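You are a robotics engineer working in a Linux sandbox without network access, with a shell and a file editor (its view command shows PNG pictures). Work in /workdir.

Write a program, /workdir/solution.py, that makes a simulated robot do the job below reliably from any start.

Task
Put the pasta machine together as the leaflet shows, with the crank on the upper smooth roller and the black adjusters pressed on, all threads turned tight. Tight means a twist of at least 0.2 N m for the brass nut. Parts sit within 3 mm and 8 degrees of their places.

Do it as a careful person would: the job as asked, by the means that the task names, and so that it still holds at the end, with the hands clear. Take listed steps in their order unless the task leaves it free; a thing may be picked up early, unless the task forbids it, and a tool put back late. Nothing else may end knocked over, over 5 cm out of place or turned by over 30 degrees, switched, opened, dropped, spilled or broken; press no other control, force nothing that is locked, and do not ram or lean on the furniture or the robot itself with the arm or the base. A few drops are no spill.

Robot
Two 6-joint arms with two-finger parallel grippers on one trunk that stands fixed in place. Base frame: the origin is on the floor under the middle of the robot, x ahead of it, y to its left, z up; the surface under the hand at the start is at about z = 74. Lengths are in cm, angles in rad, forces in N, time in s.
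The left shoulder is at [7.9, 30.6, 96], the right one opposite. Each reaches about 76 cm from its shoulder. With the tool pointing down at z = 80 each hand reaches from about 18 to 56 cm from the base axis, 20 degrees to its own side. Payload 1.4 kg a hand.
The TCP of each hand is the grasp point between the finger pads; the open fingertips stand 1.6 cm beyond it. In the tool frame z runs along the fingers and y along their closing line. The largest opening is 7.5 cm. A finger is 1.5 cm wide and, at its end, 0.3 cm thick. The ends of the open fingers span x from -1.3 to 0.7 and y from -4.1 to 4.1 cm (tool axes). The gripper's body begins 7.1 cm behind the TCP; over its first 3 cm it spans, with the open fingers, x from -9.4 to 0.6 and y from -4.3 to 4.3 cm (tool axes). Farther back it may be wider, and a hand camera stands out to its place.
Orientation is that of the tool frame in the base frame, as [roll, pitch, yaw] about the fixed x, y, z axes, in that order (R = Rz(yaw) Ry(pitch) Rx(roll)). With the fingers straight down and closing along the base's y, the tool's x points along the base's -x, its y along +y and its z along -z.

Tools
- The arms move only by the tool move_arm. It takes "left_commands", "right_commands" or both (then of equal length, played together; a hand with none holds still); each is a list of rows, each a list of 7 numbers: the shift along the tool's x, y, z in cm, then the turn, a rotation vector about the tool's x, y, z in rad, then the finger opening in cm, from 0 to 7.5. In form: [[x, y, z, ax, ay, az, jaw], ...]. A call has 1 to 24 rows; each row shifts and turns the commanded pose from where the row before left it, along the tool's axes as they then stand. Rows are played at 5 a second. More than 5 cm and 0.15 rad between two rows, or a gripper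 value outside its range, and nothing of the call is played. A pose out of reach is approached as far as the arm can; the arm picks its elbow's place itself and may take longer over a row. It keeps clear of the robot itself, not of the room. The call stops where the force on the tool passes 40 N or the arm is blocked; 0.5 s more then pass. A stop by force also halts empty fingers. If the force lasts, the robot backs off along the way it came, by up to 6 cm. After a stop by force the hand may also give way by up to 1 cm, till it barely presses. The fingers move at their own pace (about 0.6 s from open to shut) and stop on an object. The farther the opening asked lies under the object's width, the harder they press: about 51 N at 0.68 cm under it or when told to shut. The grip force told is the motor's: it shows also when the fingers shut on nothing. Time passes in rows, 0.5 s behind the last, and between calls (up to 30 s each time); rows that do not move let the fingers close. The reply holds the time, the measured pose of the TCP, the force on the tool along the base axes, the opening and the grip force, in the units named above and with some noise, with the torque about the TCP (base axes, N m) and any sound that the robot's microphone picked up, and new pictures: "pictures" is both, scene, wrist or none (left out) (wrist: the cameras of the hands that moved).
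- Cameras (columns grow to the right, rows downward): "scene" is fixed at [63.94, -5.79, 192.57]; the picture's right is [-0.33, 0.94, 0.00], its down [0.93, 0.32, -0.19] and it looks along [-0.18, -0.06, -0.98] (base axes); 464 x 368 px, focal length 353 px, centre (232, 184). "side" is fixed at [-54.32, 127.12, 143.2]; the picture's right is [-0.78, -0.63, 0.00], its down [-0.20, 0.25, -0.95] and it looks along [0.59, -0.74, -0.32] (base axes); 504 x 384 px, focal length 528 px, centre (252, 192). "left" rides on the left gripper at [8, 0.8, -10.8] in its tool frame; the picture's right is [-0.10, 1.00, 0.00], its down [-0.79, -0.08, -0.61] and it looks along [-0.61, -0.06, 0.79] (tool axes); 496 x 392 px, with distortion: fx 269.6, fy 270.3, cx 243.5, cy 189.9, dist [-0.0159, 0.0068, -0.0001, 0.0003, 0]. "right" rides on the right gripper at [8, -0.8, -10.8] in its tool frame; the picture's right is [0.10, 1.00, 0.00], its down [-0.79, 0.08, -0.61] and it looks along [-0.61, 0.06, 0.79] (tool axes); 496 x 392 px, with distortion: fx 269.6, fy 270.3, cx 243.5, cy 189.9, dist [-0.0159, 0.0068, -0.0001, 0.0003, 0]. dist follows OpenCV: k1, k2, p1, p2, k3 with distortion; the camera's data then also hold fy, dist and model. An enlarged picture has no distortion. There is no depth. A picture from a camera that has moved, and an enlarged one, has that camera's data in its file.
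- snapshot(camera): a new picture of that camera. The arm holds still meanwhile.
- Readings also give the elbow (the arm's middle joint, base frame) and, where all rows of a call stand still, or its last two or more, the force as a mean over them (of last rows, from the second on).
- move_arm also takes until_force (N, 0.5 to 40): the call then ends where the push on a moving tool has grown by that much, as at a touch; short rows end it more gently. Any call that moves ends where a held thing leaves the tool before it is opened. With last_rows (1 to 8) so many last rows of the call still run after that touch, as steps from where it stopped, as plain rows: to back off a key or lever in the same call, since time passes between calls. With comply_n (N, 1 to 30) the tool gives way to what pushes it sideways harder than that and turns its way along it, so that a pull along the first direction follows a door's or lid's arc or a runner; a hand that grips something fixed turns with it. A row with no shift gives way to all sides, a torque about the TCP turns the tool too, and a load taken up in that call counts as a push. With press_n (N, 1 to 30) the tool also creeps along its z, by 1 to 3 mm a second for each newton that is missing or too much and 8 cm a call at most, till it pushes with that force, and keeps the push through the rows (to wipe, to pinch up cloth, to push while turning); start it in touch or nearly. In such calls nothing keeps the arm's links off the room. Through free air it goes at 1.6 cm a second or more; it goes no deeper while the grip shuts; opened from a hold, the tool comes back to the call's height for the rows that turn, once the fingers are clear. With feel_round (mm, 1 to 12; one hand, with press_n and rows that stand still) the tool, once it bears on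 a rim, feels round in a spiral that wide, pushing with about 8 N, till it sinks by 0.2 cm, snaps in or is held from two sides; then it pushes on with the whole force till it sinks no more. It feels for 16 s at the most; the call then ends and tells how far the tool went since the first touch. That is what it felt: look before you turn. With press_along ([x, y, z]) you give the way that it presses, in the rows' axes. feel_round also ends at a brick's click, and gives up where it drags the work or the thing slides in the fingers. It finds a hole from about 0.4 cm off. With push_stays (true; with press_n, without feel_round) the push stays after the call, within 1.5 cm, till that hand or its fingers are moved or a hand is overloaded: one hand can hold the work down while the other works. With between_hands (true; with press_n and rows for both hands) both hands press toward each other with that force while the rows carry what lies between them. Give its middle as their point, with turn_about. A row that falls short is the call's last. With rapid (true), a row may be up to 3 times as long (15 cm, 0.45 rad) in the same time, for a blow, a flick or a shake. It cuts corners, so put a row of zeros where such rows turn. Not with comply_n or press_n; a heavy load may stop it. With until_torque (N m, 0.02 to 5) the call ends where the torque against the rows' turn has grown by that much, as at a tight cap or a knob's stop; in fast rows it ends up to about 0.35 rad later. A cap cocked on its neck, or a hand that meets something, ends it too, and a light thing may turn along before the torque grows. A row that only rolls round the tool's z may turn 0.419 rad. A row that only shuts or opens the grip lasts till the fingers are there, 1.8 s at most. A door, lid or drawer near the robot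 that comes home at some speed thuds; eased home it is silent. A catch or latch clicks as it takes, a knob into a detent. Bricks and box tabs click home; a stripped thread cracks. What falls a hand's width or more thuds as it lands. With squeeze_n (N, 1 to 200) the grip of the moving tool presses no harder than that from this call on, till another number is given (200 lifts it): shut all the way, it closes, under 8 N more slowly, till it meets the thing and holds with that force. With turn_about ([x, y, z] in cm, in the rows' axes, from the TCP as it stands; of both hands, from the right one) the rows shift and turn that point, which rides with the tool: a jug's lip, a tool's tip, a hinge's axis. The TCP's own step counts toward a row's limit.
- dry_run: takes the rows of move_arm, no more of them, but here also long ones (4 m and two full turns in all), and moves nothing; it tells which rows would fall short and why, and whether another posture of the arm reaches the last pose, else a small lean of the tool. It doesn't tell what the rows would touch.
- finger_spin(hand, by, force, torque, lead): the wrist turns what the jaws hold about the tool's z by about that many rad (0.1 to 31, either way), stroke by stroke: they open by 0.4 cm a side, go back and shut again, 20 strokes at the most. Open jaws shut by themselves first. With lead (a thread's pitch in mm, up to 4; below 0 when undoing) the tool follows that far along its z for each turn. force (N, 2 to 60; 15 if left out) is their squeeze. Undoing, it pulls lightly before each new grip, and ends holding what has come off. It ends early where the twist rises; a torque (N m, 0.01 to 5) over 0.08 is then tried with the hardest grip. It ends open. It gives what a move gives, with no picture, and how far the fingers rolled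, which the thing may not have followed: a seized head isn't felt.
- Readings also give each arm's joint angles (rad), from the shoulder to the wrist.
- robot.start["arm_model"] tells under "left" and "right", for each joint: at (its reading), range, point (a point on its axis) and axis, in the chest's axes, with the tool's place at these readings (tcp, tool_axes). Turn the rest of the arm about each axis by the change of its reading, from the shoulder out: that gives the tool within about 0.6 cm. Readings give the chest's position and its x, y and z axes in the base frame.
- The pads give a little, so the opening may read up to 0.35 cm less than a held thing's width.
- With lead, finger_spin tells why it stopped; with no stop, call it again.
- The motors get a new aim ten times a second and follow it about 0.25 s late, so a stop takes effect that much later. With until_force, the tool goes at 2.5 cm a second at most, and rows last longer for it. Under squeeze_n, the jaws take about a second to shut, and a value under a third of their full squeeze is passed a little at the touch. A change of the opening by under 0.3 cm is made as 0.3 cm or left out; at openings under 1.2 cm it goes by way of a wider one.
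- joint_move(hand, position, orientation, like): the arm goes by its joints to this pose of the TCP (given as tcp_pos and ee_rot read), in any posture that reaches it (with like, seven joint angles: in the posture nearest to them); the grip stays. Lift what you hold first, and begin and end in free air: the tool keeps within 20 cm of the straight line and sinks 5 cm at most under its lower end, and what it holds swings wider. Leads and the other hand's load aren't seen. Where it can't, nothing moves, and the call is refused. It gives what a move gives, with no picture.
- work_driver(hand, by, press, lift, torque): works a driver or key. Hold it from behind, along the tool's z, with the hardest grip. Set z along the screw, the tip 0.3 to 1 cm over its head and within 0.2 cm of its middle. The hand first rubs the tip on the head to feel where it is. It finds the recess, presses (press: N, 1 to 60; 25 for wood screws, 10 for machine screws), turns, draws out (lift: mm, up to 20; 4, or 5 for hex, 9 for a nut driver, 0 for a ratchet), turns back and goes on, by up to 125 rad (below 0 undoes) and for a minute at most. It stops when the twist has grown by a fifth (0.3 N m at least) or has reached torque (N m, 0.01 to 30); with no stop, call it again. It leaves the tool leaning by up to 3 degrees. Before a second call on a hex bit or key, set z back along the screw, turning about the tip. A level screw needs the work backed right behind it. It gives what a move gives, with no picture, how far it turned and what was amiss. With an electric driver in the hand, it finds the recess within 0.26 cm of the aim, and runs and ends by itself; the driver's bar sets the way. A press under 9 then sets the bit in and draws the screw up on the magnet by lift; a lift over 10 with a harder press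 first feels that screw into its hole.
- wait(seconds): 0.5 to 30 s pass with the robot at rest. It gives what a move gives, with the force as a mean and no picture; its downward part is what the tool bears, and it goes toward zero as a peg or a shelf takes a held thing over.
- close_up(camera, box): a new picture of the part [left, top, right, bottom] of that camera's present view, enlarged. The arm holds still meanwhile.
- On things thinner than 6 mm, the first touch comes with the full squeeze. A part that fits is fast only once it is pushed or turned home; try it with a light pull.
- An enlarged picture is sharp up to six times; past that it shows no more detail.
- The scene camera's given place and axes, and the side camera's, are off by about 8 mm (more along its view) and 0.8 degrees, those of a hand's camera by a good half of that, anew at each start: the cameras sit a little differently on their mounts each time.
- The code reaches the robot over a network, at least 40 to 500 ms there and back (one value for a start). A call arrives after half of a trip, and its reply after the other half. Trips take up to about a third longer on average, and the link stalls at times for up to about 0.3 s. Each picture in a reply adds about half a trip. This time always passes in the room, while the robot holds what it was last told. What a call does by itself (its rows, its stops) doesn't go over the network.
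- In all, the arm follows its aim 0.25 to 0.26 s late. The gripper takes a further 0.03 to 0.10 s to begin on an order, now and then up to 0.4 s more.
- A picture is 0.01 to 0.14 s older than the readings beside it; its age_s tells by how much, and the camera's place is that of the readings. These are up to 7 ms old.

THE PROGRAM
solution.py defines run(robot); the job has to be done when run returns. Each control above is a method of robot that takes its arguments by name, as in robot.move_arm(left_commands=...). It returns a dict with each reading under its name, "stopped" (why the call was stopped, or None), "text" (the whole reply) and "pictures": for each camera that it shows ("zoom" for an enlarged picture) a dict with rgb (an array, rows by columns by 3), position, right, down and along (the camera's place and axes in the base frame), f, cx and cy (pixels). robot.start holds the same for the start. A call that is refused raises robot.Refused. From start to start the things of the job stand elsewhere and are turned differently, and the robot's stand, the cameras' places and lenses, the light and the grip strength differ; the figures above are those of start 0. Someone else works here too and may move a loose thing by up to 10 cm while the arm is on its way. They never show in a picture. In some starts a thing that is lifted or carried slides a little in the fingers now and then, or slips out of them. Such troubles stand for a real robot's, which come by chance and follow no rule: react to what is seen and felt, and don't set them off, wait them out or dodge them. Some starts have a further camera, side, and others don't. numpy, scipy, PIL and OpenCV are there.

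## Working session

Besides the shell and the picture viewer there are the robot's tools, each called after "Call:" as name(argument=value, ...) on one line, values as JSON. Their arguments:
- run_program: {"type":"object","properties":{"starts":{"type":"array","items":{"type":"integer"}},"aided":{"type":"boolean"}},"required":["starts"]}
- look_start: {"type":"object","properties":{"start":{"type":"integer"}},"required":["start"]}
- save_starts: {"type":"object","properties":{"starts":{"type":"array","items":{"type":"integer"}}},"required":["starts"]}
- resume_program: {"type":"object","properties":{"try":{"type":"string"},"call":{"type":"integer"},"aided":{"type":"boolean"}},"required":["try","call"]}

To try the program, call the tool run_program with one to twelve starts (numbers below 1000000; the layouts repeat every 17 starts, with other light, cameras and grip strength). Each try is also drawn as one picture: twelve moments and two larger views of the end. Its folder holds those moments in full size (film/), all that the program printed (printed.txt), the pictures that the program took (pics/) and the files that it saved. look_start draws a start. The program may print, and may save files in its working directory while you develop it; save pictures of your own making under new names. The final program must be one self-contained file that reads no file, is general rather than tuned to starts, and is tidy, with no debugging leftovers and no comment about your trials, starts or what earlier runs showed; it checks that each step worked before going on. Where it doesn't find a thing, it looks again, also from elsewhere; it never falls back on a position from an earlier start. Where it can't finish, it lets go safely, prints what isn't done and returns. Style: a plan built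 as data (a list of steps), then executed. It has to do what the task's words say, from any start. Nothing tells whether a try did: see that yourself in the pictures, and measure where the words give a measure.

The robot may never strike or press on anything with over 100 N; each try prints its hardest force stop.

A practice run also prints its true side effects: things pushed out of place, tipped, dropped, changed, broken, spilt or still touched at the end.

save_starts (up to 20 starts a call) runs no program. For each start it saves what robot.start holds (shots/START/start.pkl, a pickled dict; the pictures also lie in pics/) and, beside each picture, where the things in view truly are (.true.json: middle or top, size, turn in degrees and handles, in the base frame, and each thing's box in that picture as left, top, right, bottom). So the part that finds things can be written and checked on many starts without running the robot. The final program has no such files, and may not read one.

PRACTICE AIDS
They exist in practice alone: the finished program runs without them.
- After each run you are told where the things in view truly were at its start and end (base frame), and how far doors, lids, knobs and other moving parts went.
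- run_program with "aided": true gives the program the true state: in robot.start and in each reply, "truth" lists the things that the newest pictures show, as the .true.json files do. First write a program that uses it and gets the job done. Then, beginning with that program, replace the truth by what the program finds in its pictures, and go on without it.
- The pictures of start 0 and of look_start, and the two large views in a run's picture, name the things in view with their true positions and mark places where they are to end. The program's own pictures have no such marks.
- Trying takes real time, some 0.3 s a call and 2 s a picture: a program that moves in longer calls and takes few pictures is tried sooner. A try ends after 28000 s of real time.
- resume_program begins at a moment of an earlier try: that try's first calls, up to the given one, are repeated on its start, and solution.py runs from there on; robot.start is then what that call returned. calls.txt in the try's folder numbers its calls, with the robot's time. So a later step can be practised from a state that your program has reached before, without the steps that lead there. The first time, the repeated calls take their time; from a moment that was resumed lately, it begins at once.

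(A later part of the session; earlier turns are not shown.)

View /workdir/runs/074_start148/film.png

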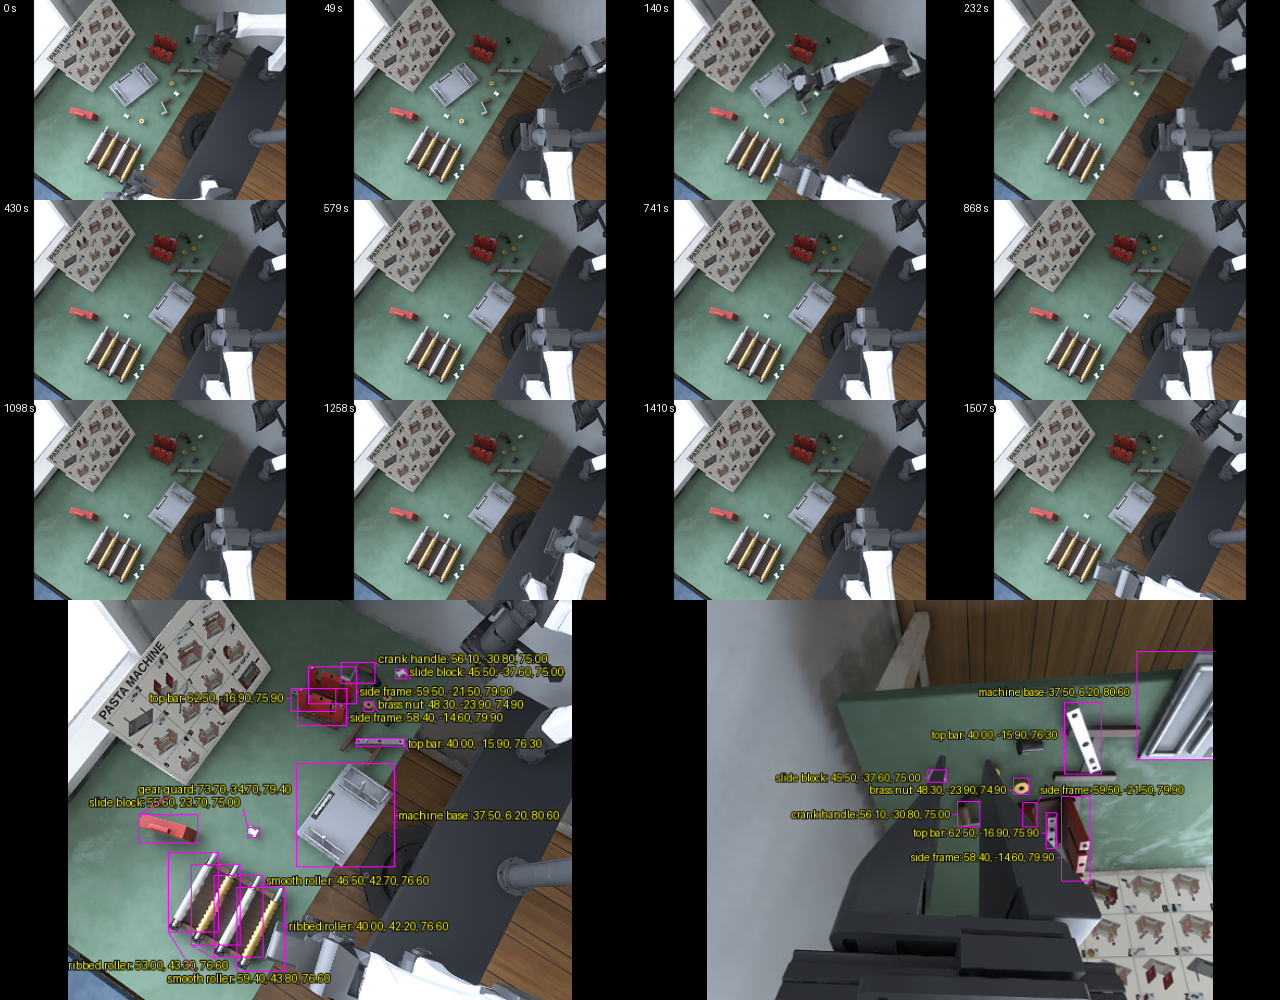

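```bash
cd /workdir; cat src/n_job.py; sed -n 183,203p runs/074_start148/log.txt | cut -c1-220; sed -n 243,253p runs/074_start148/log.txt | cut -c1-220;  sed -n 300,303p runs/074_start148/log.txt | cut -c1-220
```

```text
# ---------------------------------------------------------------- getting the table ready

def look_over_table(world):
    """Surveys the table, and again with the arms parked otherwise while parts are missing."""
    unseen = clear_the_view(world, False)
    world.survey()
    for _ in range(2):
        if world.unfound() and unseen.any():
            unseen &= clear_the_view(world, unseen)
            world.survey()


def learn_arms(world, looks=6):
    for arm in world.arms.values():
        calibrate(world, arm, looks)


def swept_by(world, T):
    """The patch of table over which the base slides to this pose."""
    plate = BASE.shape.hulls[0]
    return np.vstack([apply(between(world.machine, T, s), plate) for s in (0, 0.5, 1)])


def in_the_way(world, T, things):
    patch = cv2.convexHull(swept_by(world, T)[:, :2].astype(np.float32))
    depth = lambda t: max(cv2.pointPolygonTest(patch, p[:2].tolist(), True) for p in apply(t.T, t.shape.outline))
    return [t for t in things if depth(t) > -1.6]


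def rod_reach(world, T):
    """How far the farther rod is from the shoulder on its side."""
    rods = apply(T, [(-ROD, 0, 0), (ROD, 0, 0)])[:, :2]
    return max(np.linalg.norm(rods - arm.kin.root[:2], axis=1).min() for arm in world.arms.values())


def choose_berth(world):
    """A place for the base where a hand can stand straight over each rod, with little in the way."""
    racks, parts = [t for t in world.loose() if not t.kind.grips], [t for t in world.loose() if t.kind.grips]
    floor = Floor(world, [(t.shape, t.T) for t in racks])
    facing = math.copysign(QUARTER, heading(world.machine))
    places = [pose((x, y, world.level), rot(EZ * (facing + a * DEG))) for x in range(37, 47, 2) for y in np.arange(-9, 10, 1.5) for a in (-12, -6, 0, 6, 12)]

    def price(T):
        room = floor.room(apply(T, BASE.shape.outline)).min()
        return (20 * len(in_the_way(world, T, racks)) + len(in_the_way(world, T, parts)) + 6 / (room + 0.1)
                + 0.6 * max(0, rod_reach(world, T) - 41) + 0.4 * max(0, 14 - world.inland(T[:3, 3])[0]) + 0.05 * abs(wrap(heading(T) - facing)) / DEG)

    return min((T for T in places if rod_reach(world, T) < 44.5), key=price)


def slide_base(world):
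    """Takes the base by its two rods and slides it to its berth."""
    base = Thing(Sighting(BASE, world.machine, None, 1.0))
    ends = [Station(world, base, T, way=(0, 0, 0.1)) for T in (world.machine, world.berth)]
    obstacles = [world.obstacles(), Solids([(BASE.shape, world.berth)])]
    holds = {}
    for h, arm in enumerate(world.arms.values()):
        own = np.array([apply(world.machine, g.T[:3, 3])[1] * arm.kin.side < world.machine[1, 3] * arm.kin.side for g in BASE.grips])
        for end, solids in zip(ends, obstacles):
            end.check(solids, [(h, 0, g) for g in np.flatnonzero(own & np.isfinite(end.costs[h, 0]))])
        costs = np.where(own, ends[0].costs[h, 0] + ends[1].costs[h, 0], np.inf)
        if not np.isfinite(costs.min()):
            raise Trouble(f"the {arm.hand} hand cannot get at the base")
        holds[arm] = BASE.grips[costs.argmin()].T
    for arm, hold in holds.items():
        travel(world, arm, world.machine @ hold @ shift(z=-STAND_OFF), 3.5, rest=2)
        look_at_machine(world, arm)
        arm.reach(world.machine @ hold, 0.3, tries=2)
    for arm in holds:
        close_fingers(arm, 0.8)
        if arm.width < 0.3:
            raise Trouble(f"the {arm.hand} hand missed its rod")
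    rods = {arm: apply(inv(arm.tool), apply(world.machine @ hold, (0, 0, 0))) for arm, hold in holds.items()}
    holds = {arm: inv(world.machine) @ arm.tool for arm in holds}
    now, pull = world.machine, dict.fromkeys(holds, 0.0)
    for _ in range(4):
        count = math.ceil(gap(now, world.berth)[0] / 0.7 + 12 * gap(now, world.berth)[1]) + 2
        rows = {}
        for arm, hold in holds.items():
            path = arm.kin.solve(np.array([between(now, world.berth, (k + 1) / count) @ hold for k in range(count)]))[0]
            pull[arm] += 2.5
            way = (world.berth @ hold - now @ hold)[:3, 3]
            rows[arm] = arm.rows(arm.aims(path, pull[arm] * way / max(1.0, np.linalg.norm(way)))[0])
        play_together(rows)
        now = pose_from_pair([apply(hold, rods[arm]) for arm, hold in holds.items()], [apply(arm.tool, rods[arm]) for arm in holds], world.level)
        trace("slide", now[:3, 3], heading(now) / DEG, [arm.reply[arm.hand + "_wrist_force"] for arm in holds])
        if gap(now, world.berth)[0] < 0.8 and gap(now, world.berth)[1] < 3 * DEG:
            break
    world.calibration.machine = now
    world.calibration.loosen(0.6, 2)
    for arm in holds:
        arm.relax()
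    for arm in holds:
        let_go(arm, 3.5)
    world.berth = None


def pose_from_pair(own, found, level):
    """The pose on the table that takes two points of a body to where they were found."""
    angle = lambda pair: math.atan2(*(pair[1] - pair[0])[1::-1])
    R = rot(EZ * (angle(found) - angle(own)))
    return pose((*(np.mean(found, 0) - R @ np.mean(own, 0))[:2], level), R)


def bring_base_near(world):
    slides = 0
    while rod_reach(world, world.machine) >= 45:
        if (slides := slides + 1) > 3:
            raise Trouble("the base does not come within reach")
        world.berth = choose_berth(world)
        trace("berth", world.berth[:3, 3], heading(world.berth) / DEG)
        for thing in in_the_way(world, world.berth, [t for t in world.loose() if t.kind.grips]):
            set_aside(world, thing)
        checkpoint(world, "cleared")
        slide_base(world)
        look_over_table(world)
        learn_arms(world, 2)


def gather(world):
    """Fetches forward the parts that the growing machine would cut off from the hands, or leave only bad grips on."""
    for thing in [t for t in world.loose() if t.kind.grips and t.kind is not FRAME and t.score > 0.6]:
        last = max(k for k, seat in enumerate(SEATS) if seat.kind is thing.kind)
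        gone = {seat.kind for seat in SEATS[:last]} - {thing.kind}
        built = [(seat.kind.shape, world.machine @ seat.T) for seat in SEATS[:last]]
        cost = lambda more: Station(world, thing, thing.T).least_cost(world.obstacles([thing] + [t for t in world.loose() if t.kind in gone], more))
        later = cost(built)
        if later > 7 and later > cost([]) + 1.5:
            set_aside(world, thing)
c267 p147 t531 STEP gather the far parts
c269 p148 t538 rivals [(np.float64(0.67), 0.87, 0.0, 0)]
c269 p148 t538 thing top bar score 0.70 [-0.09 -0.18  0.48] turn 5.5 [35.88 -1.14 76.18]
c269 p148 t538 pin [-0.16 -0.16 -0.3  -0.3 ]
c269 p148 t538 pick right top bar off 6.96 180.0 room -0.09 margin -0.20
c271 p149 t544 rivals [(np.float64(0.69), 1.0, 0.0, 0)]
c271 p149 t544 thing top bar score 0.69 [ 0.32 -0.07 -0.42] turn 0.3 [36.21 -1.22 75.76]
c271 p149 t544 pin [-0.39 -0.2  -0.6  -0.6 ]
c271 p149 t544 pick right top bar off 7.45 179.9 room -0.55 margin -0.70
c273 p150 t550 rivals [(np.float64(0.61), 0.88, 0.0, 0), (np.float64(0.62), 0.9, 0.0, 0), (np.float64(0.61), 0.83, 0.0, 0), (np.float64(0.54), 0.86, 0.0, 1), (np.float64(0.18), 0.0, 0.0, 1), (np.float64(0.54), 0.86, 0.0,
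c273 p150 t550 thing top bar score 0.64 [-0.47  0.07  0.03] turn 179.9 [35.73 -1.15 75.79]
c273 p150 t550 pin [-0.51 -0.34 -0.9  -0.9 ]
c273 p150 t550 pick right top bar off 0.59 11.2 room -0.55 margin 0.60
c275 p151 t559 rivals [(np.float64(0.64), 1.0, 0.0, 0), (np.float64(0.57), 0.46, 0.0, 0), (np.float64(0.7), 1.0, 0.0, 1), (np.float64(0.74), 1.0, 0.0, 1), (np.float64(0.68), 1.0, 0.0, 2), (np.float64(0.74), 1.0, 0.0, 2),
c275 p151 t559 thing top bar score 0.74 [ 1.14  0.56 -0.85] turn 179.2 [36.88 -0.59 74.95]
c275 p151 t559 pin [ 0.04  0.    0.01 -0.06]
c275 p151 t559 pick right top bar off 9.26 179.2 room -17.96 margin -2.04
c277 p152 t567 rivals [(np.float64(0.74), 0.92, 0.0, 2)]
c277 p152 t567 thing top bar score 0.76 [ 0.15 -0.21  0.09] turn 1.1 [37.02 -0.79 75.03]
c277 p152 t567 pin [ 0.03 -0.09 -0.02 -0.17]
c277 p152 t567 TROUBLE no hand can get at the top bar 
c323 p191 t626 STEP gather the far parts
c326 p192 t658 rivals [(np.float64(0.74), 1.0, 0.0, 0)]
c326 p192 t658 thing top bar score 0.74 [0.37 0.32 0.22] turn 179.3 [36.28 -0.67 75.95]
c326 p192 t658 pin [ 0.05 -0.27 -0.3  -0.3 ]
c326 p192 t658 pick right top bar off 7.74 179.3 room -0.53 margin -0.60
c328 p193 t664 rivals [(np.float64(0.62), 0.57, 0.0, 0)]
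c328 p193 t664 thing top bar score 0.75 [ 0.53 -0.94  0.08] turn 178.9 [36.8  -1.6  76.03]
c328 p193 t664 pin [-0.25  0.02 -0.6  -0.6 ]
c328 p193 t664 pick right top bar off 0.85 10.9 room 0.48 margin 0.38
c331 p193 t672 closing [ 0.15 -0.02  0.14]
c335 p193 t679 TROUBLE the fingers missed the top bar 
c394 p236 t789 STEP gather the far parts
c396 p237 t796 pick right top bar off 0.00 0.0 room 0.21 margin 0.65
c398 p237 t801 closing [-0.09 -0.07  0.06]
c402 p237 t808 TROUBLE the fingers missed the top bar 
```

```bash
cd /workdir; grep -nE "TROUBLE|LOST|POOR|STEP|top bar" runs/073_start148/log.txt | head -40 | cut -c1-200; grep -nE "TROUBLE|LOST|POOR|STEP" runs/074_start137/log.txt runs/074_start151/log.txt | cut -c1-200; cat src/l_plan.py
```

```text
1:c0 p0 t0 STEP find the parts
7:c17 p13 t9 survey top bar [([40.9, -16.1, 74.8], -60, np.float64(0.89))]
20:c32 p26 t30 survey top bar [([40.9, -16.1, 74.8], -60, np.float64(0.9))]
33:c47 p39 t51 survey top bar [([40.9, -16.1, 74.8], -60, np.float64(0.89))]
42:c47 p39 t51 STEP learn the errors of the arms
57:c77 p51 t150 STEP bring the base within reach
97:c180 p78 t358 survey top bar [([39.3, -17.0, 75.0], -62, np.float64(0.89))]
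110:c195 p91 t381 survey top bar [([39.3, -17.0, 75.0], -62, np.float64(0.89))]
123:c210 p104 t403 survey top bar [([39.3, -17.0, 75.0], -62, np.float64(0.88))]
138:c221 p108 t447 STEP gather the far parts
140:c221 p108 t447 STEP fit the side frame at the crank end
154:c247 p112 t514 LOST side frame [59.5   9.85 85.82]
155:c247 p112 t514 TROUBLE the side frame slipped out of the fingers 
161:c265 p125 t526 survey top bar [([39.1, -17.0, 76.3], -61, np.float64(0.89)), ([35.0, -1.1, 76.1], 79, np.float64(0.68))]
174:c280 p138 t551 survey top bar [([39.1, -17.0, 76.3], -61, np.float64(0.89)), ([35.0, -1.1, 76.1], 79, np.float64(0.68))]
187:c295 p151 t576 survey top bar [([39.1, -17.0, 76.3], -61, np.float64(0.89)), ([35.0, -1.1, 76.1], 79, np.float64(0.68))]
195:c295 p151 t576 STEP fit the side frame at the crank end
215:c319 p156 t648 STEP fit the side frame at the guard end
runs/074_start137/log.txt:1:c0 p0 t0 STEP find the parts
runs/074_start137/log.txt:16:c19 p15 t9 STEP learn the errors of the arms
runs/074_start137/log.txt:32:c47 p27 t88 STEP bring the base within reach
runs/074_start137/log.txt:94:c180 p63 t328 STEP gather the far parts
runs/074_start137/log.txt:96:c180 p63 t328 STEP fit the side frame at the crank end
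runs/074_start137/log.txt:114:c201 p67 t369 STEP fit the side frame at the guard end
runs/074_start151/log.txt:1:c0 p0 t0 STEP find the parts
runs/074_start151/log.txt:16:c16 p12 t8 STEP learn the errors of the arms
runs/074_start151/log.txt:34:c45 p24 t88 STEP bring the base within reach
runs/074_start151/log.txt:43:c55 p26 t107 LOST crank [ 41.71 -11.27  86.8 ]
runs/074_start151/log.txt:44:c55 p26 t107 TROUBLE the crank slipped out of the fingers 
runs/074_start151/log.txt:58:c72 p38 t117 STEP bring the base within reach
runs/074_start151/log.txt:64:c77 p40 t136 TROUBLE the crank is not where it was 
runs/074_start151/log.txt:82:c102 p56 t179 STEP bring the base within reach
runs/074_start151/log.txt:144:c194 p101 t333 STEP gather the far parts
runs/074_start151/log.txt:146:c194 p101 t333 STEP fit the side frame at the crank end
runs/074_start151/log.txt:175:c228 p110 t420 STEP fit the side frame at the guard end
# ---------------------------------------------------------------- choosing hands, grips and places to regrip

STAND_OFF, RELEASE = 4.5, 0.6


class Station:
    """A place of a part, the way by which it comes or leaves, and what each hand's grips cost there.

    The grips are the kind's usual ones unless others are given; with a holder, only the one that this arm has on the part."""

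    def __init__(self, world, thing, T, way=(0, 0, 2.5), final=False, watched=False, most_lean=math.pi, holder=None, fee=0.0, grips=None):
        kind = thing.kind
        self.world, self.thing, self.way, self.final, self.watched, self.fee = world, thing, np.array(way, float), final, watched, fee
        self.grips = [Grip(inv(holder.grasp), holder.width, holder.gripped.slack, 0.0, holder.gripped.poor, None)] if holder else grips or kind.grips
        self.prices = np.tile([g.cost for g in self.grips], 2)
        self.poses = world.raised(kind.shape, kind.levelled(T)) @ kind.twins[::max(1, len(kind.twins) // 36)]
        self.tools = self.poses[:, None] @ np.array([g.T for g in self.grips])
        flat = self.tools.reshape(-1, 4, 4)
        lean = np.arccos(np.clip(-flat[:, :3, 2] @ unit(way), -1, 1))
        self.openings = np.array([g.width + (RELEASE if final else g.slack) for g in self.grips])
        openings = np.tile(self.openings, len(self.poses))
        self.costs = np.full((2, len(flat)), np.inf)
        for h, arm in enumerate(world.arms.values()):
            chosen, margin = np.flatnonzero((flat[:, 2, 2] < 0.1) & (lean < most_lean) & (holder in (None, arm))), np.inf
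            chosen = chosen[arm.lowest(flat[chosen], openings[chosen]) > world.level + 0.05]
            if watched:
                chosen = chosen[world.shows_machine(arm, flat[chosen] + pose(way) - np.eye(4))]
            for stage in (np.eye(4), shift(z=-STAND_OFF), None):
                tools = flat[chosen] + pose(way) - np.eye(4) if stage is None else flat[chosen] @ stage
                q, here, _ = arm.kin.solve(tools)
                margin = np.minimum(margin, here)
                good = margin > 0.02
                chosen, margin, q = chosen[good], margin[good], q[good]
            stretch = np.maximum(0, 1.15 - q[:, 2]) ** 2 * (40 if final else 10)
            grazing = np.maximum(0, 0.42 - flat[chosen, 2, :3] @ unit(arm.mount[:3, 3])) ** 2 * 20 * kind.shape.radius * watched
            self.costs[h, chosen] = 0.35 / (margin + 0.02) + 0.6 * (q[:, 4] - QUARTER) ** 2 + 0.6 * lean[chosen] ** 2 + stretch + grazing
            for tool in [tool for hand, tool in world.letdowns if hand is arm]:
                unlike = np.linalg.norm(flat[:, :3, 3] - tool[:3, 3], axis=1) / 2 + np.linalg.norm(flat[:, :3, :3] - tool[:3, :3], axis=(1, 2))
                self.costs[h] += 8 * np.exp(-unlike ** 2)
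        self.costs = self.costs.reshape(2, *self.tools.shape[:2]) + [np.inf if final and g.poor else 0 for g in self.grips]
        self.checked = np.zeros(self.costs.shape, bool)

    @property
    def best(self):
        """The cost of each hand and grip, with the part in its handiest turn."""
        return self.costs.min(1).ravel()

    def check(self, solids, entries):
        """Adds the price of tight room, or rules out what would touch something, for (hand, twin, grip) entries."""
        for h, opening in {(h, self.openings[g]) for h, _, g in entries}:
            t, g = np.array([(t, g) for hand, t, g in entries if hand == h and self.openings[g] == opening]).T
            tools, arm = self.tools[t, g], self.world.arms[HANDS[h]]
            room = clearance(self.world, arm, tools, opening, solids)
            free = np.flatnonzero(room > 0.03)
            for share in (0.25, 0.6, 1.0) * bool(len(free)):
                backed, lifted = tools[free] @ shift(z=-share * STAND_OFF), tools[free] + pose(share * self.way) - np.eye(4)
                room[free] = np.minimum.reduce([room[free], clearance(self.world, arm, backed, opening, solids),
                                                clearance(self.world, arm, lifted, opening - RELEASE, solids)])
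            eyes = (tools @ shift(z=-STAND_OFF) @ arm.mount)[:, :3, 3]
            blind = solids.hidden(apply(self.poses[0], self.thing.shape.centre), eyes) & (not self.final)
            self.costs[h, t, g] += np.where(room > 0.03, 0.6 / (np.maximum(room, 0) + 0.1) + 6 * blind, np.inf)
            self.checked[h, t, g] = True

    def confirm(self, solids, column):
        """Checks one hand and grip; tells whether its cost stands."""
        h, g = divmod(column, len(self.grips))
        t = self.costs[h, :, g].argmin()
        if self.checked[h, t, g]:
            above = lambda T: moved(T, self.way)
            if self.watched and not self.world.sees_machine(self.world.arms[HANDS[h]], above(self.tools[t, g]), self.thing.shape,
                                                            above(self.poses[t]), self.grips[g].width):
                self.costs[h, t, g] = np.inf
            return bool(np.isfinite(self.costs[h, t, g]))
        open_ones = np.argwhere(np.isfinite(self.costs) & ~self.checked)
        order = np.argsort(self.costs[tuple(open_ones.T)] - 100 * ((open_ones[:, 0] == h) & (open_ones[:, 2] == g)))
        self.check(solids, open_ones[order[:40]].tolist())
        return False

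    def least_cost(self, solids):
        """The cost of the best grip that works here."""
        while np.isfinite(self.best.min()) and not self.confirm(solids, (self.best + self.prices).argmin()):
            pass
        return (self.best + self.prices).min()

    def is_open(self, solids):
        return np.isfinite(self.least_cost(solids))

    def choice(self, column):
        """The arm, the part's pose and the grip."""
        h, g = divmod(column, len(self.grips))
        return self.world.arms[HANDS[h]], self.poses[self.costs[h, :, g].argmin()], self.grips[g]


class Floor(Chart):
    """For each point of the table, how far it is from all that stands there and from the table's edge."""

    def __init__(self, world, placed, reserved=()):
        free = np.zeros(self.SIZE, np.uint8)
        self.paint(free, world.outline, 1)
        for points in [apply(T, hull) for shape, T in placed for hull in shape.hulls] + list(reserved):
            self.paint(free, points, 0)
        self.free = ndimage.distance_transform_edt(free) * self.CELL

    def room(self, points):
        return self.read(self.free, points)


def free_spots(world, thing, spared=(), **options):
    """Stations on free patches of the table, in each way of resting and in many headings."""
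    floor = Floor(world, world.placed([thing]), spared)
    grid = np.array([(x, y, 0) for x in np.arange(23, 60, 1.5) for y in np.arange(-48, 48.1, 1.5)])
    areas = np.digitize(grid[:, 1], (-25, -10, 0, 10, 25)) + 6 * (grid[:, 0] > 42)
    reach = np.min([np.linalg.norm(grid[:, :2] - arm.kin.root[:2], axis=1) for arm in world.arms.values()], 0)
    brink = 0.12 * np.maximum(0, 9 + 0.6 * thing.shape.radius - world.inland(grid)) ** 2
    spots = []
    usual = [rest for k, rest in enumerate(thing.kind.rests) if not (k and rest.fee)]
    for rest in usual if thing.kind.rest_of(thing.T) in usual else thing.kind.rests:
        for yaw in np.arange(max(1, round(rest.turns / DEG / 30))) * 30 * DEG:
            T = turn(EZ, yaw) @ rest.down
            T = moved(T, (*-apply(T, thing.shape.centre)[:2], world.level))
            room = floor.room(grid[:, None] + apply(T, thing.shape.outline)).min(1)
            fees = np.where(room > 1.6, 4 / np.minimum(room + 1e-3, 6) + 0.03 * np.abs(reach - 38) + brink, np.inf)
            for area in range(12):
                k = np.where(areas == area, fees, np.inf).argmin()
                if areas[k] == area and np.isfinite(fees[k]):
                    spots.append(Station(world, thing, moved(T, grid[k]), fee=fees[k] + rest.fee, **options))
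    return spots


def cheapest_chain(start, spots, goals, solids, hop=5.0):
    """Hops (from, column, to) that take a part from the start to a goal, by way of spots on the table if need be."""
    prices, stations = start.prices, spots + goals
    table = np.array([s.best for s in stations])
    fees = np.array([s.fee for s in stations]) + hop
    for _ in range(400):
        leave, trail, best = (start.best + prices)[None], [], (np.inf, None)
        for _ in range(4 if spots else 1):
            origin, cheapest = leave.argmin(0), leave.min(0)
            arrive = table + cheapest + fees[:, None]
            trail.append((origin, arrive.argmin(1)))
            total = arrive.min(1)
            k = len(spots) + total[len(spots):].argmin()
            if total[k] < best[0]:
                best = (total[k], k, len(trail))
            leave = total[:len(spots), None] + table[:len(spots)] + prices
        if best[1] is None:
            return None
        chain, k = [], best[1]
        for depth in reversed(range(best[2])):
            column = trail[depth][1][k]
            before = trail[depth][0][column]
            chain.insert(0, (stations[before] if depth else start, column, stations[k]))
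            k = before
        sure = [s.confirm(solids, column) for a, column, b in chain for s in (a, b)]
        if all(sure):
            return chain
        for _, _, s in chain:
            table[stations.index(s)] = s.best
    return None


def plan_move(world, thing, goals, spared=()):
    """The hops for a loose thing; goals of None stands for any free spot."""
    solids = world.obstacles([thing])
    start = Station(world, thing, thing.T)
    if not start.is_open(solids):
        return None
    if goals is None:
        return cheapest_chain(start, [], free_spots(world, thing, world.reserved() + list(spared)), solids)
    return cheapest_chain(start, [], goals, solids) or cheapest_chain(start, free_spots(world, thing), goals, solids)


def handiest(stations, solids):
    """The part's pose at the cheapest open one of these stations, or None."""
    while stations:
        station = min(stations, key=lambda s: s.best.min() + s.fee)
        if not np.isfinite(station.best.min()):
            break
        if station.confirm(solids, station.best.argmin()):
            return station.choice(station.best.argmin())[1]
    return None


def blocker_of(world, thing):
    """A part that keeps the hands from this one, or None."""
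    near = sorted((t for t in world.loose() if t is not thing and t.kind.grips and t.shifts < 3), key=lambda t: np.linalg.norm(t.centre - thing.centre))
    is_open = lambda t, gone: Station(world, t, t.T).is_open(world.obstacles([t, *gone]))
    for count in (1, 2, 3):
        for group in itertools.combinations(near[:5], count):
            if is_open(thing, group):
                return next((t for t in group if is_open(t, ())), None)
    return None
```

```bash
cd /workdir; sed -n 1,362p src/j_world.py
```

```text
# ---------------------------------------------------------------- what is where

class Thing:
    """A part or rack: loose on the table, in a hand, or seated at a pose in the machine's frame (proven once seen there)."""

    def __init__(self, sighting):
        self.kind, self.shape = sighting.kind, sighting.kind.shape
        self.T, self.cov, self.score, self.lead = sighting.T, sighting.cov, sighting.score, sighting.lead
        self.seat, self.proven, self.snapped, self.fell = None, False, False, False
        self.sighted_at, self.shifts, self.examined, self.pin = sighting.centre, 0, False, np.zeros(4)

    @property
    def centre(self):
        return apply(self.T, self.shape.centre)


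STAND = Shape().block((-20, 14.5), (-42, 42), (0, 90)).block((-20, 17.6), (-42, 42), (0, 87.5)).finish()


class World:
    """The robot's picture of the table, and the looks that keep it true."""

    def __init__(self, robot):
        self.robot = robot
        self.calibration = Calibration(74.0)
        self.arms = {hand: Arm(robot, hand, self.calibration) for hand in HANDS}
        self.arms["left"].partner, self.arms["right"].partner = self.arms["right"], self.arms["left"]
        self.lens = robot.start["pictures"]["scene"]
        self.things, self.fixtures, self.outline = [], [(STAND, np.eye(4))], None
        self.has_machine, self.berth = False, None
        self.achieved, self.filled, self.refuted, self.letdowns = set(), {}, [], []
        self.fallen, self.unsought, self.drops, self.orderly = set(), set(), {}, None

    @property
    def machine(self):
        return self.calibration.machine

    @property
    def level(self):
        return self.calibration.level

    def loose(self, kind=None):
        held = [arm.held for arm in self.arms.values()]
        return [t for t in self.things if t.seat is None and t not in held and kind in (None, t.kind)]

    def built(self, but=()):
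        seated = [(t.shape, self.machine @ t.seat) for t in self.things if t.seat is not None and t not in but]
        return [(BASE.shape, self.machine)] * self.has_machine + seated

    def placed(self, but=()):
        """Shapes and poses of all that stands on the table."""
        return self.built(but) + [(t.shape, t.T) for t in self.loose() if t not in but]

    def obstacles(self, but=(), more=()):
        return Solids(self.placed(but) + self.fixtures + list(more))

    def inland(self, points):
        """How far points lie inside the table's outline."""
        return np.array([cv2.pointPolygonTest(self.outline, p[:2].tolist(), True) for p in np.reshape(points, (-1, 3))])

    def inward(self, point):
        """The level direction that leads from a point away from the table's edge."""
        return unit(np.array([np.subtract(*self.inland([point + 2 * d, point - 2 * d])) for d in (EX, EY)] + [0.0]) + 1e-6 * EX)

    def raised(self, shape, T):
        """The pose, lifted out of the table if a fit has sunk it in."""
        return moved(T, (0, 0, max(0.0, self.level - apply(T, shape.corners)[:, 2].min())))

    @property
    def sides(self):
        """The least and the greatest y for the arms: a wall may stand just beyond either end of the table."""
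        return (-56.0, 56.0) if self.outline is None else (self.outline[:, 1].min() - 1.5, self.outline[:, 1].max() + 1.5)

    def on_table(self, point):
        return self.inland(point)[0] > -2

    def unfound(self):
        """The kinds of parts of which too few have been seen for sure."""
        is_sure = lambda t: t.score > 0.6 or t not in self.loose()
        return [kind for kind, count in KIT.items() if kind.grips and sum(t.kind is kind and is_sure(t) for t in self.things) < count]

    def reserved(self):
        """Patches of the table that stay free for the machine and for the hands at its ends."""
        patch = np.array([(x, y, 0) for x in (-16, 21) for y in (-9, 9)])
        place = apply(self.machine if self.berth is None else self.berth, patch)
        return [np.vstack([apply(self.machine, patch), place, place + (12, 0, 0)])]

    def forget(self, thing):
        """Strikes out a thing that is not where it was believed to be."""
        self.things.remove(thing)
        self.unsought.add(thing.kind)
        if thing.seat is not None:
            self.fallen.add(thing.kind)
        self.filled = {seat: part for seat, part in self.filled.items() if part is not thing}

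    # -- pictures

    def expected_view(self, arm=None):
        """A camera's present view, without taking a picture."""
        if arm is None:
            return View(self.lens, self.calibration.scene(camera_pose(self.lens)))
        return View(dict(arm.lens, dist=0), arm.camera)

    def sees_machine(self, arm, tool, held, T, opening):
        """Whether the hand's camera would make out the machine past the fingers and a held shape at T."""
        view = self.expected_view(arm)
        view.T = tool @ arm.mount
        blockers = Solids(self.built() + [(held, T), (hand_shape(opening), tool)])
        return sum(len(view.visible(shape, P, blockers, 250)) for shape, P in self.built() if shape in LANDMARKS) > 150

    def shows_machine(self, arm, tools):
        """For each tool pose, whether the hand's camera has a good part of the base, a frame or a bar in its picture."""
        view, cameras, shares = self.expected_view(arm), tools @ arm.mount, [np.zeros(len(tools))]
        for shape, T in self.built():
            if shape in LANDMARKS:
                local = (apply(T, shape.spots) - cameras[:, None, :3, 3]) @ cameras[:, :3, :3]
                shares.append((np.abs(local[..., :2]) * view.f < local[..., 2:] * view.size / 2).all(2).mean(1))
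        return np.max(shares, 0) > 0.45

    def close_up(self, arm, points, border=0.0):
        """An enlarged picture, by a hand's camera or else the scene's, that shows these points."""
        whole = self.expected_view(arm)
        points = np.reshape(points, (-1, 3))
        pixels, pad = whole.project(points), border * whole.scale(points.mean(0))
        low, high = np.clip(pixels.min(0) - pad, 0, whole.size), np.clip(pixels.max(0) + pad, 0, whole.size)
        half = whole.size / 2 * np.clip(((high - low) / whole.size).max(), 1 / 6, 1)
        middle = np.clip((low + high) / 2, half, whole.size - half)
        box = np.round(np.concatenate([middle - half, middle + half])).astype(int).tolist()
        reply = self.robot.close_up(camera=arm.hand if arm else "scene", box=box)
        if arm and arm.hand + "_tcp_pos" in reply:
            arm.note(reply)
        return View(reply["pictures"]["zoom"], self.expected_view(arm).T)

    def arm_mask(self, view, poses):
        mask = np.zeros(view.size[::-1], np.uint8)
        for arm, T in poses:
            centres, radii = arm.balls(T, arm.width)
            for centre, radius in zip(centres[0], radii):
                if (centre - view.T[:3, 3]) @ view.T[:3, 2] > 3:
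                    cv2.circle(mask, view.project(centre).astype(int).tolist(), int((radius + 1.2) * view.scale(centre)), 1, -1)
        return mask > 0

    def work_area(self, view, far=82):
        mask = np.zeros(view.size[::-1], np.uint8)
        corners = [(x, y, self.level) for x, y in ((16, -67), (far, -67), (far, 67), (16, 67))]
        return cv2.fillConvexPoly(mask, view.project(corners).astype(np.int32), 1) > 0

    def overview(self):
        """The work area from the scene camera, put together from enlarged tiles."""
        whole = self.robot.snapshot(camera="scene")["pictures"]["scene"]
        view = self.expected_view()
        tile = (view.size * min(1.0, view.scale(np.array([50, 0, self.level])) / 11)).astype(int)
        y, x = np.nonzero(self.work_area(view))
        cover = lambda v, n, limit: np.linspace(v.min(), max(v.min(), v.max() - n), math.ceil((np.ptp(v) + 1) / (n - 2))).clip(0, limit - n).astype(int)
        tiles = [self.robot.close_up(camera="scene", box=[int(v) for v in (left, top, left + tile[0], top + tile[1])])["pictures"]["zoom"]
                 for top in cover(y, tile[1], view.size[1]) for left in cover(x[(y >= top) & (y < top + tile[1])], tile[0], view.size[0])]
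        return add_paints(View(stitch(whole, tiles), view.T), self.level)

    def table_top(self, view):
        """Marks the pixels of the table that neither the arms nor the leaflet cover; notes the table's outline and the leaflet."""
        scale = view.scale(np.array([50, 0, self.level])) / 4
        small = lambda image: cv2.resize(image.astype(np.uint8), None, fx=0.25, fy=0.25, interpolation=cv2.INTER_AREA)
        disc = lambda cm: cv2.getStructuringElement(cv2.MORPH_ELLIPSE, (2 * round(cm * scale / 2) + 1,) * 2)
        hull = lambda mask: cv2.convexHull(np.argwhere(mask)[:, ::-1] * 4 + 2)
        filled = lambda corners: cv2.fillConvexPoly(np.zeros(view.size[::-1], np.uint8), corners, 1)
        arms = self.arm_mask(view, [(arm, arm.tool) for arm in self.arms.values()])
        labels, _ = ndimage.label(cv2.erode(small(view.paints[TABLE]), disc(1)) > 200)
        sizes = np.bincount(labels.ravel())[1:]
        corners = hull(np.isin(labels, 1 + np.flatnonzero(sizes > 0.01 * sizes.max())))
        top, around = (cv2.dilate(filled(corners), np.ones((int(cm * 8 * scale),) * 2)) > 0 for cm in (0.4, 1.75))
        paper = cv2.morphologyEx(small(view.paints[STEEL] * (around & ~arms)), cv2.MORPH_OPEN, disc(0.5)) > 128
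        paper = ndimage.binary_fill_holes(cv2.morphologyEx(paper.astype(np.uint8), cv2.MORPH_CLOSE, disc(1)))
        labels, count = ndimage.label(cv2.morphologyEx(paper.astype(np.uint8), cv2.MORPH_OPEN, disc(5)))
        beyond = ~small(self.work_area(view, 78)).astype(bool) | (ndimage.binary_erosion(np.ones_like(paper), iterations=3) == 0)
        sheet = np.isin(labels, [k for k in range(1, count + 1) if beyond[labels == k].any()])
        if self.outline is None:
            self.outline = view.on_level(corners[:, 0], self.level)[:, :2].astype(np.float32)
        if sheet.any():
            top &= cv2.dilate(filled(hull(sheet)), np.ones((int(4 * scale),) * 2)) == 0
            self.fixtures[1:] = [leaflet_at(view.on_level(hull(sheet)[:, 0], self.level))]
        return top & ~arms & self.work_area(view)

    def survey(self):
        """Looks over the whole table for the machine and for all loose things."""
        view = self.overview()
        record_view(view)
        allowed = self.table_top(view)
        if not (self.has_machine and self.sight_machine(None, view)):
            self.find_machine(view, allowed)
        if self.fallen and self.orderly is not None:
            view.changed = changes(view, self.orderly)
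        known, others = self.loose(), self.built()
        self.things = [t for t in self.things if t not in known]
        others += [(arm.held.shape, arm.tool @ arm.grasp) for arm in self.arms.values() if arm.held]
        erase(view, others)
        for kind, count in KIT.items():
            count -= sum(t.kind is kind for t in self.things)
            beneath = self.built() + [(t.shape, t.T) for t in known if t.kind is not kind]
            things = self.look_for(view, kind, count, others, allowed, beneath) if count else []
            for thing in [t for t in known if t.kind is kind]:
                anew = next((t for t in things if np.linalg.norm(t.centre - thing.centre) < 2), None)
                if anew is None:
                    thing.score = min(thing.score, 0.45 if view.marks(allowed, thing.centre) else 0.61)
                    things.append(thing)
                elif thing.score > 0.6 and not thing.fell:
                    anew.fell = False
                    if kind.rest_of(anew.T) is not kind.rest_of(thing.T) and np.linalg.norm(anew.centre - thing.centre) < 0.8:
                        things[things.index(anew)] = thing
            things = sorted(things, key=lambda t: -t.score)[:count]
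            trace("survey", kind.name, [(t.centre.round(1).tolist(), round(heading(t.T) / DEG), round(t.score, 2)) for t in things])
            self.things += things
            others += [(t.shape, t.T) for t in things]
            erase(view, [(t.shape, t.T) for t in things if t.score > 0.6])
        if self.orderly is None or not (self.unfound() or any(t.fell for t in self.loose())):
            self.orderly = likeness(view)

    def look_for(self, view, kind, count, others, allowed, beneath):
        """Things of a kind in a picture: first as they usually lie, then in every way that they can, fallen ones on other things too."""
        found = []
        for every_rest in (False, True)[:len(kind.rests) + (kind in self.fallen)]:
            if sum(s.score > 0.6 for s in found) < count or kind in self.fallen:
                relief = Relief(self.level, beneath * (every_rest and kind in self.fallen))
                more = search(view, kind, relief, others, count + 1, allowed, self.on_table, every_rest)
                more = [s for s in more if s.score > 0.6 or kind in self.fallen or not (every_rest and kind.rest_of(s.T).fee)]
                found = sorted(found + more, key=lambda s: -s.score)
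        things = []
        for sighting in found:
            near = lambda centre: np.linalg.norm(np.cross(sighting.centre - centre, unit(centre - view.T[:3, 3]))) < 1.5
            if not any(near(t.centre) for t in things) and (sighting.score > 0.7 or not any(near(c) for k, c in self.refuted if k is kind)):
                things.append(Thing(sighting))
                things[-1].cov = sighting.cov + kind.rest_of(sighting.T).spread(sighting.T, 0.35, 1.0)
                things[-1].fell = kind in self.fallen
        return things

    def screens(self, arm):
        """The fingers and the leaflet, which hide things from a hand's camera."""
        return [(hand_shape(arm.width), arm.tool)] + self.fixtures[1:]

    def scan(self, arm, kind, point):
        """Looks for a part round a point with a hand's camera; tells whether one was found."""
        corners = point + np.array([(-12, -12, 0), (12, -12, 0), (12, 12, 0), (-12, 12, 0)])
        view = add_paints(self.close_up(arm, corners), self.level, white=0.1)
        if self.shows_machine(arm, arm.tool[None])[0]:
            self.sight_machine(arm, view)
        doubtful, screens = [t for t in self.loose(kind) if t.score <= 0.6], self.screens(arm)
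        others, view.changed = self.placed(doubtful), np.True_
        erase(view, others)
        allowed = view.mask([(Shape().block(*zip(corners.min(0), corners.max(0) + (0, 0, 1))).finish(), np.eye(4))]) & ~view.mask(screens)
        found = self.look_for(view, kind, 1, others + screens, allowed, others)
        found = [t for t in found if t.score > 0.62 and view.inside(view.project(t.centre[None]), 10)[0]][:1]
        trace("scan", kind.name, point, [(t.centre, t.score) for t in found])
        snap("scan", view, [Body(t.shape, t.T) for t in found])
        if found:
            self.things = [t for t in self.things if t not in doubtful] + found
        return bool(found)

    def find_machine(self, view, allowed):
        found = search(view, BASE, Relief(self.level), [], 1, allowed, self.on_table)
        if not found:
            raise Trouble("the machine's base is not in sight")
        self.calibration.machine = pose((*found[0].T[:2, 3], self.level), rot(EZ * heading(found[0].T)))
        self.calibration.loosen(3, 6)
        self.has_machine = True
        self.sight_machine(None, view)

    def riders(self, arm, camera):
        """The hand and what it holds, as bodies that ride with its camera."""
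        bodies = [Body(hand_shape(arm.width), inv(arm.mount), camera, matched=False)]
        return bodies + ([Body(arm.held.shape, arm.hold, camera, matched=False)] if arm.held else [])

    def fit_machine(self, arm, view, calibration):
        """Fits the machine into a picture and corrects a calibration by it; gives the support, or 0 if it is not seen well."""
        view.T = self.expected_view(arm).T
        rows = calibration.hand_rows(arm.hand, arm.kin, arm.q, arm.torque, view.T) if arm else calibration.scene_rows(view.T)
        camera = Unknown(view.T, calibration.expect(rows))
        doubtful = [t for t in self.things if t.seat is not None and not t.proven]
        marks = [Body(shape, T, matched=shape in LANDMARKS) for shape, T in self.built(doubtful)]
        hiding = [Body(t.shape, t.T, matched=False) for t in self.loose() if t.shape.radius > 6]
        hiding += [Body(t.shape, self.machine @ t.seat, matched=False) for t in doubtful]
        hiding += self.riders(arm, camera) if arm else [Body(s, T, matched=False) for hand in self.arms.values() for s, T in hand.solids()]
        support, seen = align(view, camera, marks, hiding)
        strain = camera.strain
        trace("sight", arm and arm.hand, "support %.2f seen %d strain %.1f" % (support, seen, strain), camera.offset[:3], camera.offset[3:] / DEG)
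        record("sight", arm and (arm.hand, arm.read, arm.torque), inv(self.machine) @ camera.T, camera.cov, support)
        snap("machine", view, marks + hiding)
        calibration.absorb(rows, camera)
        return support * (seen > 80 and support > (0.48 if strain < 12 else 0.6) and strain < 80), seen

    def sight_machine(self, arm, view):
        """Corrects the calibration by a picture of the machine, more freely if that fits far better; tells whether it was seen."""
        if arm:
            self.calibration.move_on(arm.hand, arm.q)
        better = copy.deepcopy(self.calibration)
        support, seen = self.fit_machine(arm, view, better)
        if support < 0.76:
            freer = copy.deepcopy(self.calibration)
            if arm:
                freer.unsettle(arm.hand)
            else:
                freer.loosen(2.5, 7)
            other, _ = self.fit_machine(arm, view, freer)
            if other > support + 0.04 + 12 / max(seen, 1) * bool(support):
                better, support = freer, other
        if support:
            before = self.expected_view().T
            self.calibration.adopt(better)
            for thing in self.loose() if arm else ():
                thing.T = self.expected_view().T @ inv(before) @ thing.T
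        view.T = self.expected_view(arm).T
        return bool(support)

    def sight_thing(self, arm, thing):
        """Fits a loose thing afresh into a hand's picture; tells whether it is still about where it was."""
        kind, shape = thing.kind, thing.shape
        relief = Relief(self.level, self.placed([thing]) * thing.fell)
        level = float(np.median(relief.under(shape, thing.T)[1]))
        view = add_paints(self.close_up(arm, apply(thing.T, shape.corners), 3.0), self.level, white=0.1)
        others = self.placed([thing]) + [(hand_shape(arm.width), arm.tool)]
        if thing.score > 0.6 and Solids(others).hidden(view.T[:3, 3], apply(thing.T, shape.spots)).mean() > 0.8:
            return True
        grazing = view.grazes(thing.centre)
        cov = thing.cov + spread((0.35, 0.35, 0.2 + 0.2 * grazing), (0.4, 0.4, 3.0)) + spread(0.2, (3, 3, 0)) * thing.fell
        sunk = lambda s: relief.sunk(shape, moved(s.T, 0.5 * grazing * EZ))
        former_lead = lambda s: thing.lead * (s.T[:3, 0] @ thing.T[:3, 0])
        rating = lambda s: s.score * (0.6 + 0.4 * s.paint) - 0.2 * sunk(s) + 0.25 * former_lead(s)
        best, rivals = judge(view, kind, thing.T, cov, others, True), []
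        if kind.rest_of(thing.T).turns > 4:
            best = max(best, judge(view, kind, reversed_pose(best.T, best.centre), cov, others, True), key=rating)
        wobbly = thing.fell or shape.radius < 2.5 and kind.rest_of(thing.T).fee > 0
        if best.score < kind.sure or wobbly:
            for rest in enumerate(kind.rests + kind.leans * thing.fell):
                rivals += [judge_resting(view, kind, T, relief, others, 1.0, 6.0, spread(0.2, 0.4), True)
                           for _, _, T in sweep(view, kind, [rest], thing.centre, level, 2.5)[:2 + (len(kind.rests) == 1)]]
        rivals = [s for s in rivals if not grazing or np.linalg.norm(s.centre - thing.centre) < 2.5]
        trace("rivals", [(round(rating(s), 2), round(s.paint, 2), round(sunk(s), 2), (kind.rests + kind.leans).index(kind.rest_of(s.T))) for s in [best] + rivals])
        rival = max(rivals, key=rating, default=best)
        best = rival if rating(rival) > rating(best) + (0.02 if wobbly else 0.1) else best
        if sunk(best) and not grazing:
            ray = best.centre - view.T[:3, 3]
            lifted = judge(view, kind, moved(best.T, ray / ray[2] * (sunk(best) + 0.3)), spread((0.4, 0.4, 0.08), (0.4, 0.4, 3.0)), others, True)
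            trace("lifted %.2f %.2f" % (best.score, lifted.score))
            best = lifted if lifted.score > best.score - 0.05 else best
        trace("thing", kind.name, "score %.2f" % best.score, best.centre - thing.centre, "turn %.1f" % (gap(kind.twin_nearest(best.T, thing.T), thing.T)[1] / DEG), best.centre)
        snap(kind.name, view, [Body(shape, best.T)] + [Body(s, T, matched=False) for s, T in others])
        if best.score < kind.sure - 0.15 * (np.linalg.norm(best.centre - thing.centre) < (3.5 if thing.score > 0.6 else 1.5)):
            return False
        thing.lead = former_lead(best) + best.lead
        thing.T = self.flip_to_pin(view, thing, best.T, others) if kind is BAR else best.T
        thing.cov, thing.score = best.cov, max(thing.score, best.score)
        return True

    def flip_to_pin(self, view, bar, T, others):
        """The flip of a bar's fitted pose that all looks for its pin so far speak for."""
        poses = T @ FLIPS
        former = int(np.argmin([gap(P, bar.T)[1] for P in poses]))
        votes = bar.pin[np.arange(4) ^ former] * (gap(poses[former], bar.T)[1] < 0.7) + pin_evidence(view, T, others) + (0.04, 0, 0, 0)
        for k, P in enumerate(poses):
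            votes[k] -= max(0.0, self.level - 0.45 - apply(P, PIN.corners)[:, 2].min()) + 0.3 * (P[2, 2] < -0.7 and BAR not in self.fallen)
        bar.pin = votes[np.arange(4) ^ votes.argmax()]
        trace("pin", votes)
        return poses[votes.argmax()]
```

```bash
cd /workdir; grep -n "top bar" runs/074_start148/log.txt | grep -E "survey" | cut -c1-230 | head -24; ls runs/074_start148/ov | sed -n 1,400p | awk -F_ '$1>=265 && $1<=340' | tr '\n' ' '
```

```text
7:c17 p13 t9 survey top bar [([40.9, -16.1, 74.8], -60, np.float64(0.89))]
20:c32 p26 t30 survey top bar [([40.9, -16.1, 74.8], -60, np.float64(0.9))]
33:c47 p39 t49 survey top bar [([40.9, -16.1, 74.8], -60, np.float64(0.89))]
73:c106 p66 t190 survey top bar [([39.6, -16.9, 74.7], -61, np.float64(0.89))]
86:c121 p79 t212 survey top bar [([39.7, -16.8, 75.8], -61, np.float64(0.88))]
99:c136 p92 t234 survey top bar [([39.6, -16.9, 74.7], -61, np.float64(0.88))]
143:c224 p117 t429 survey top bar [([39.7, -16.8, 75.8], -60, np.float64(0.87)), ([36.1, -1.1, 75.6], 85, np.float64(0.68))]
156:c239 p130 t456 survey top bar [([39.7, -16.8, 75.8], -60, np.float64(0.88)), ([36.1, -1.1, 75.6], 85, np.float64(0.68))]
169:c254 p143 t482 survey top bar [([39.7, -16.8, 75.8], -60, np.float64(0.87)), ([36.1, -1.1, 75.6], 85, np.float64(0.68))]
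209:c293 p165 t579 survey top bar [([39.5, -16.7, 75.9], -60, np.float64(0.88)), ([35.9, -1.0, 75.7], 85, np.float64(0.67))]
222:c308 p178 t603 survey top bar [([39.5, -16.7, 75.9], -60, np.float64(0.87)), ([35.9, -1.0, 75.7], 85, np.float64(0.67))]
235:c323 p191 t626 survey top bar [([39.5, -16.7, 75.9], -60, np.float64(0.88)), ([35.9, -1.0, 75.7], 85, np.float64(0.67))]
259:c353 p206 t693 survey top bar [([39.5, -16.7, 75.9], -60, np.float64(0.88)), ([35.9, -1.0, 75.7], 85, np.float64(0.67))]
272:c368 p219 t717 survey top bar [([39.5, -16.7, 75.9], -60, np.float64(0.88)), ([35.9, -1.0, 75.7], 85, np.float64(0.67))]
285:c383 p232 t741 survey top bar [([39.5, -16.7, 75.9], -60, np.float64(0.88)), ([35.9, -1.0, 75.7], 85, np.float64(0.67))]
309:c418 p250 t819 survey top bar [([39.4, -16.8, 76.0], -60, np.float64(0.88)), ([35.8, -1.1, 75.8], 85, np.float64(0.66))]
322:c433 p263 t843 survey top bar [([39.4, -16.8, 76.0], -60, np.float64(0.87)), ([35.8, -1.1, 75.8], 85, np.float64(0.67))]
335:c448 p276 t867 survey top bar [([39.4, -16.8, 76.0], -60, np.float64(0.87)), ([35.8, -1.1, 75.8], 85, np.float64(0.67))]
359:c487 p294 t953 survey top bar [([39.3, -16.9, 76.0], -60, np.float64(0.87)), ([35.7, -1.2, 75.9], 85, np.float64(0.68))]
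372:c502 p307 t982 survey top bar [([39.3, -16.9, 76.1], -60, np.float64(0.88)), ([35.7, -1.2, 75.9], 85, np.float64(0.68))]
385:c517 p320 t1007 survey top bar [([39.3, -16.9, 76.1], -61, np.float64(0.88)), ([35.7, -1.2, 75.9], 85, np.float64(0.67))]
416:c552 p340 t1097 survey top bar [([39.2, -17.0, 76.1], -61, np.float64(0.89)), ([35.7, -1.2, 75.9], 85, np.float64(0.67))]
429:c567 p353 t1122 survey top bar [([39.2, -17.0, 76.1], -61, np.float64(0.89)), ([35.7, -1.2, 75.9], 85, np.float64(0.68))]
442:c582 p366 t1145 survey top bar [([39.2, -17.0, 76.1], -61, np.float64(0.9)), ([35.7, -1.2, 75.9], 85, np.float64(0.67))]
0267_machine.jpg 0267_machine.pkl 0269_top_bar.jpg 0269_top_bar.pkl 0271_top_bar.jpg 0271_top_bar.pkl 0273_top_bar.jpg 0273_top_bar.pkl 0275_top_bar.jpg 0275_top_bar.pkl 0277_top_bar.jpg 0277_top_bar.pkl 0293_machine.jpg 0293_machine.pkl 0308_machine.jpg 0308_machine.pkl 0323_machine.jpg 0323_machine.pkl 0326_top_bar.jpg 0326_top_bar.pkl 0328_top_bar.jpg 0328_top_bar.pkl 
```

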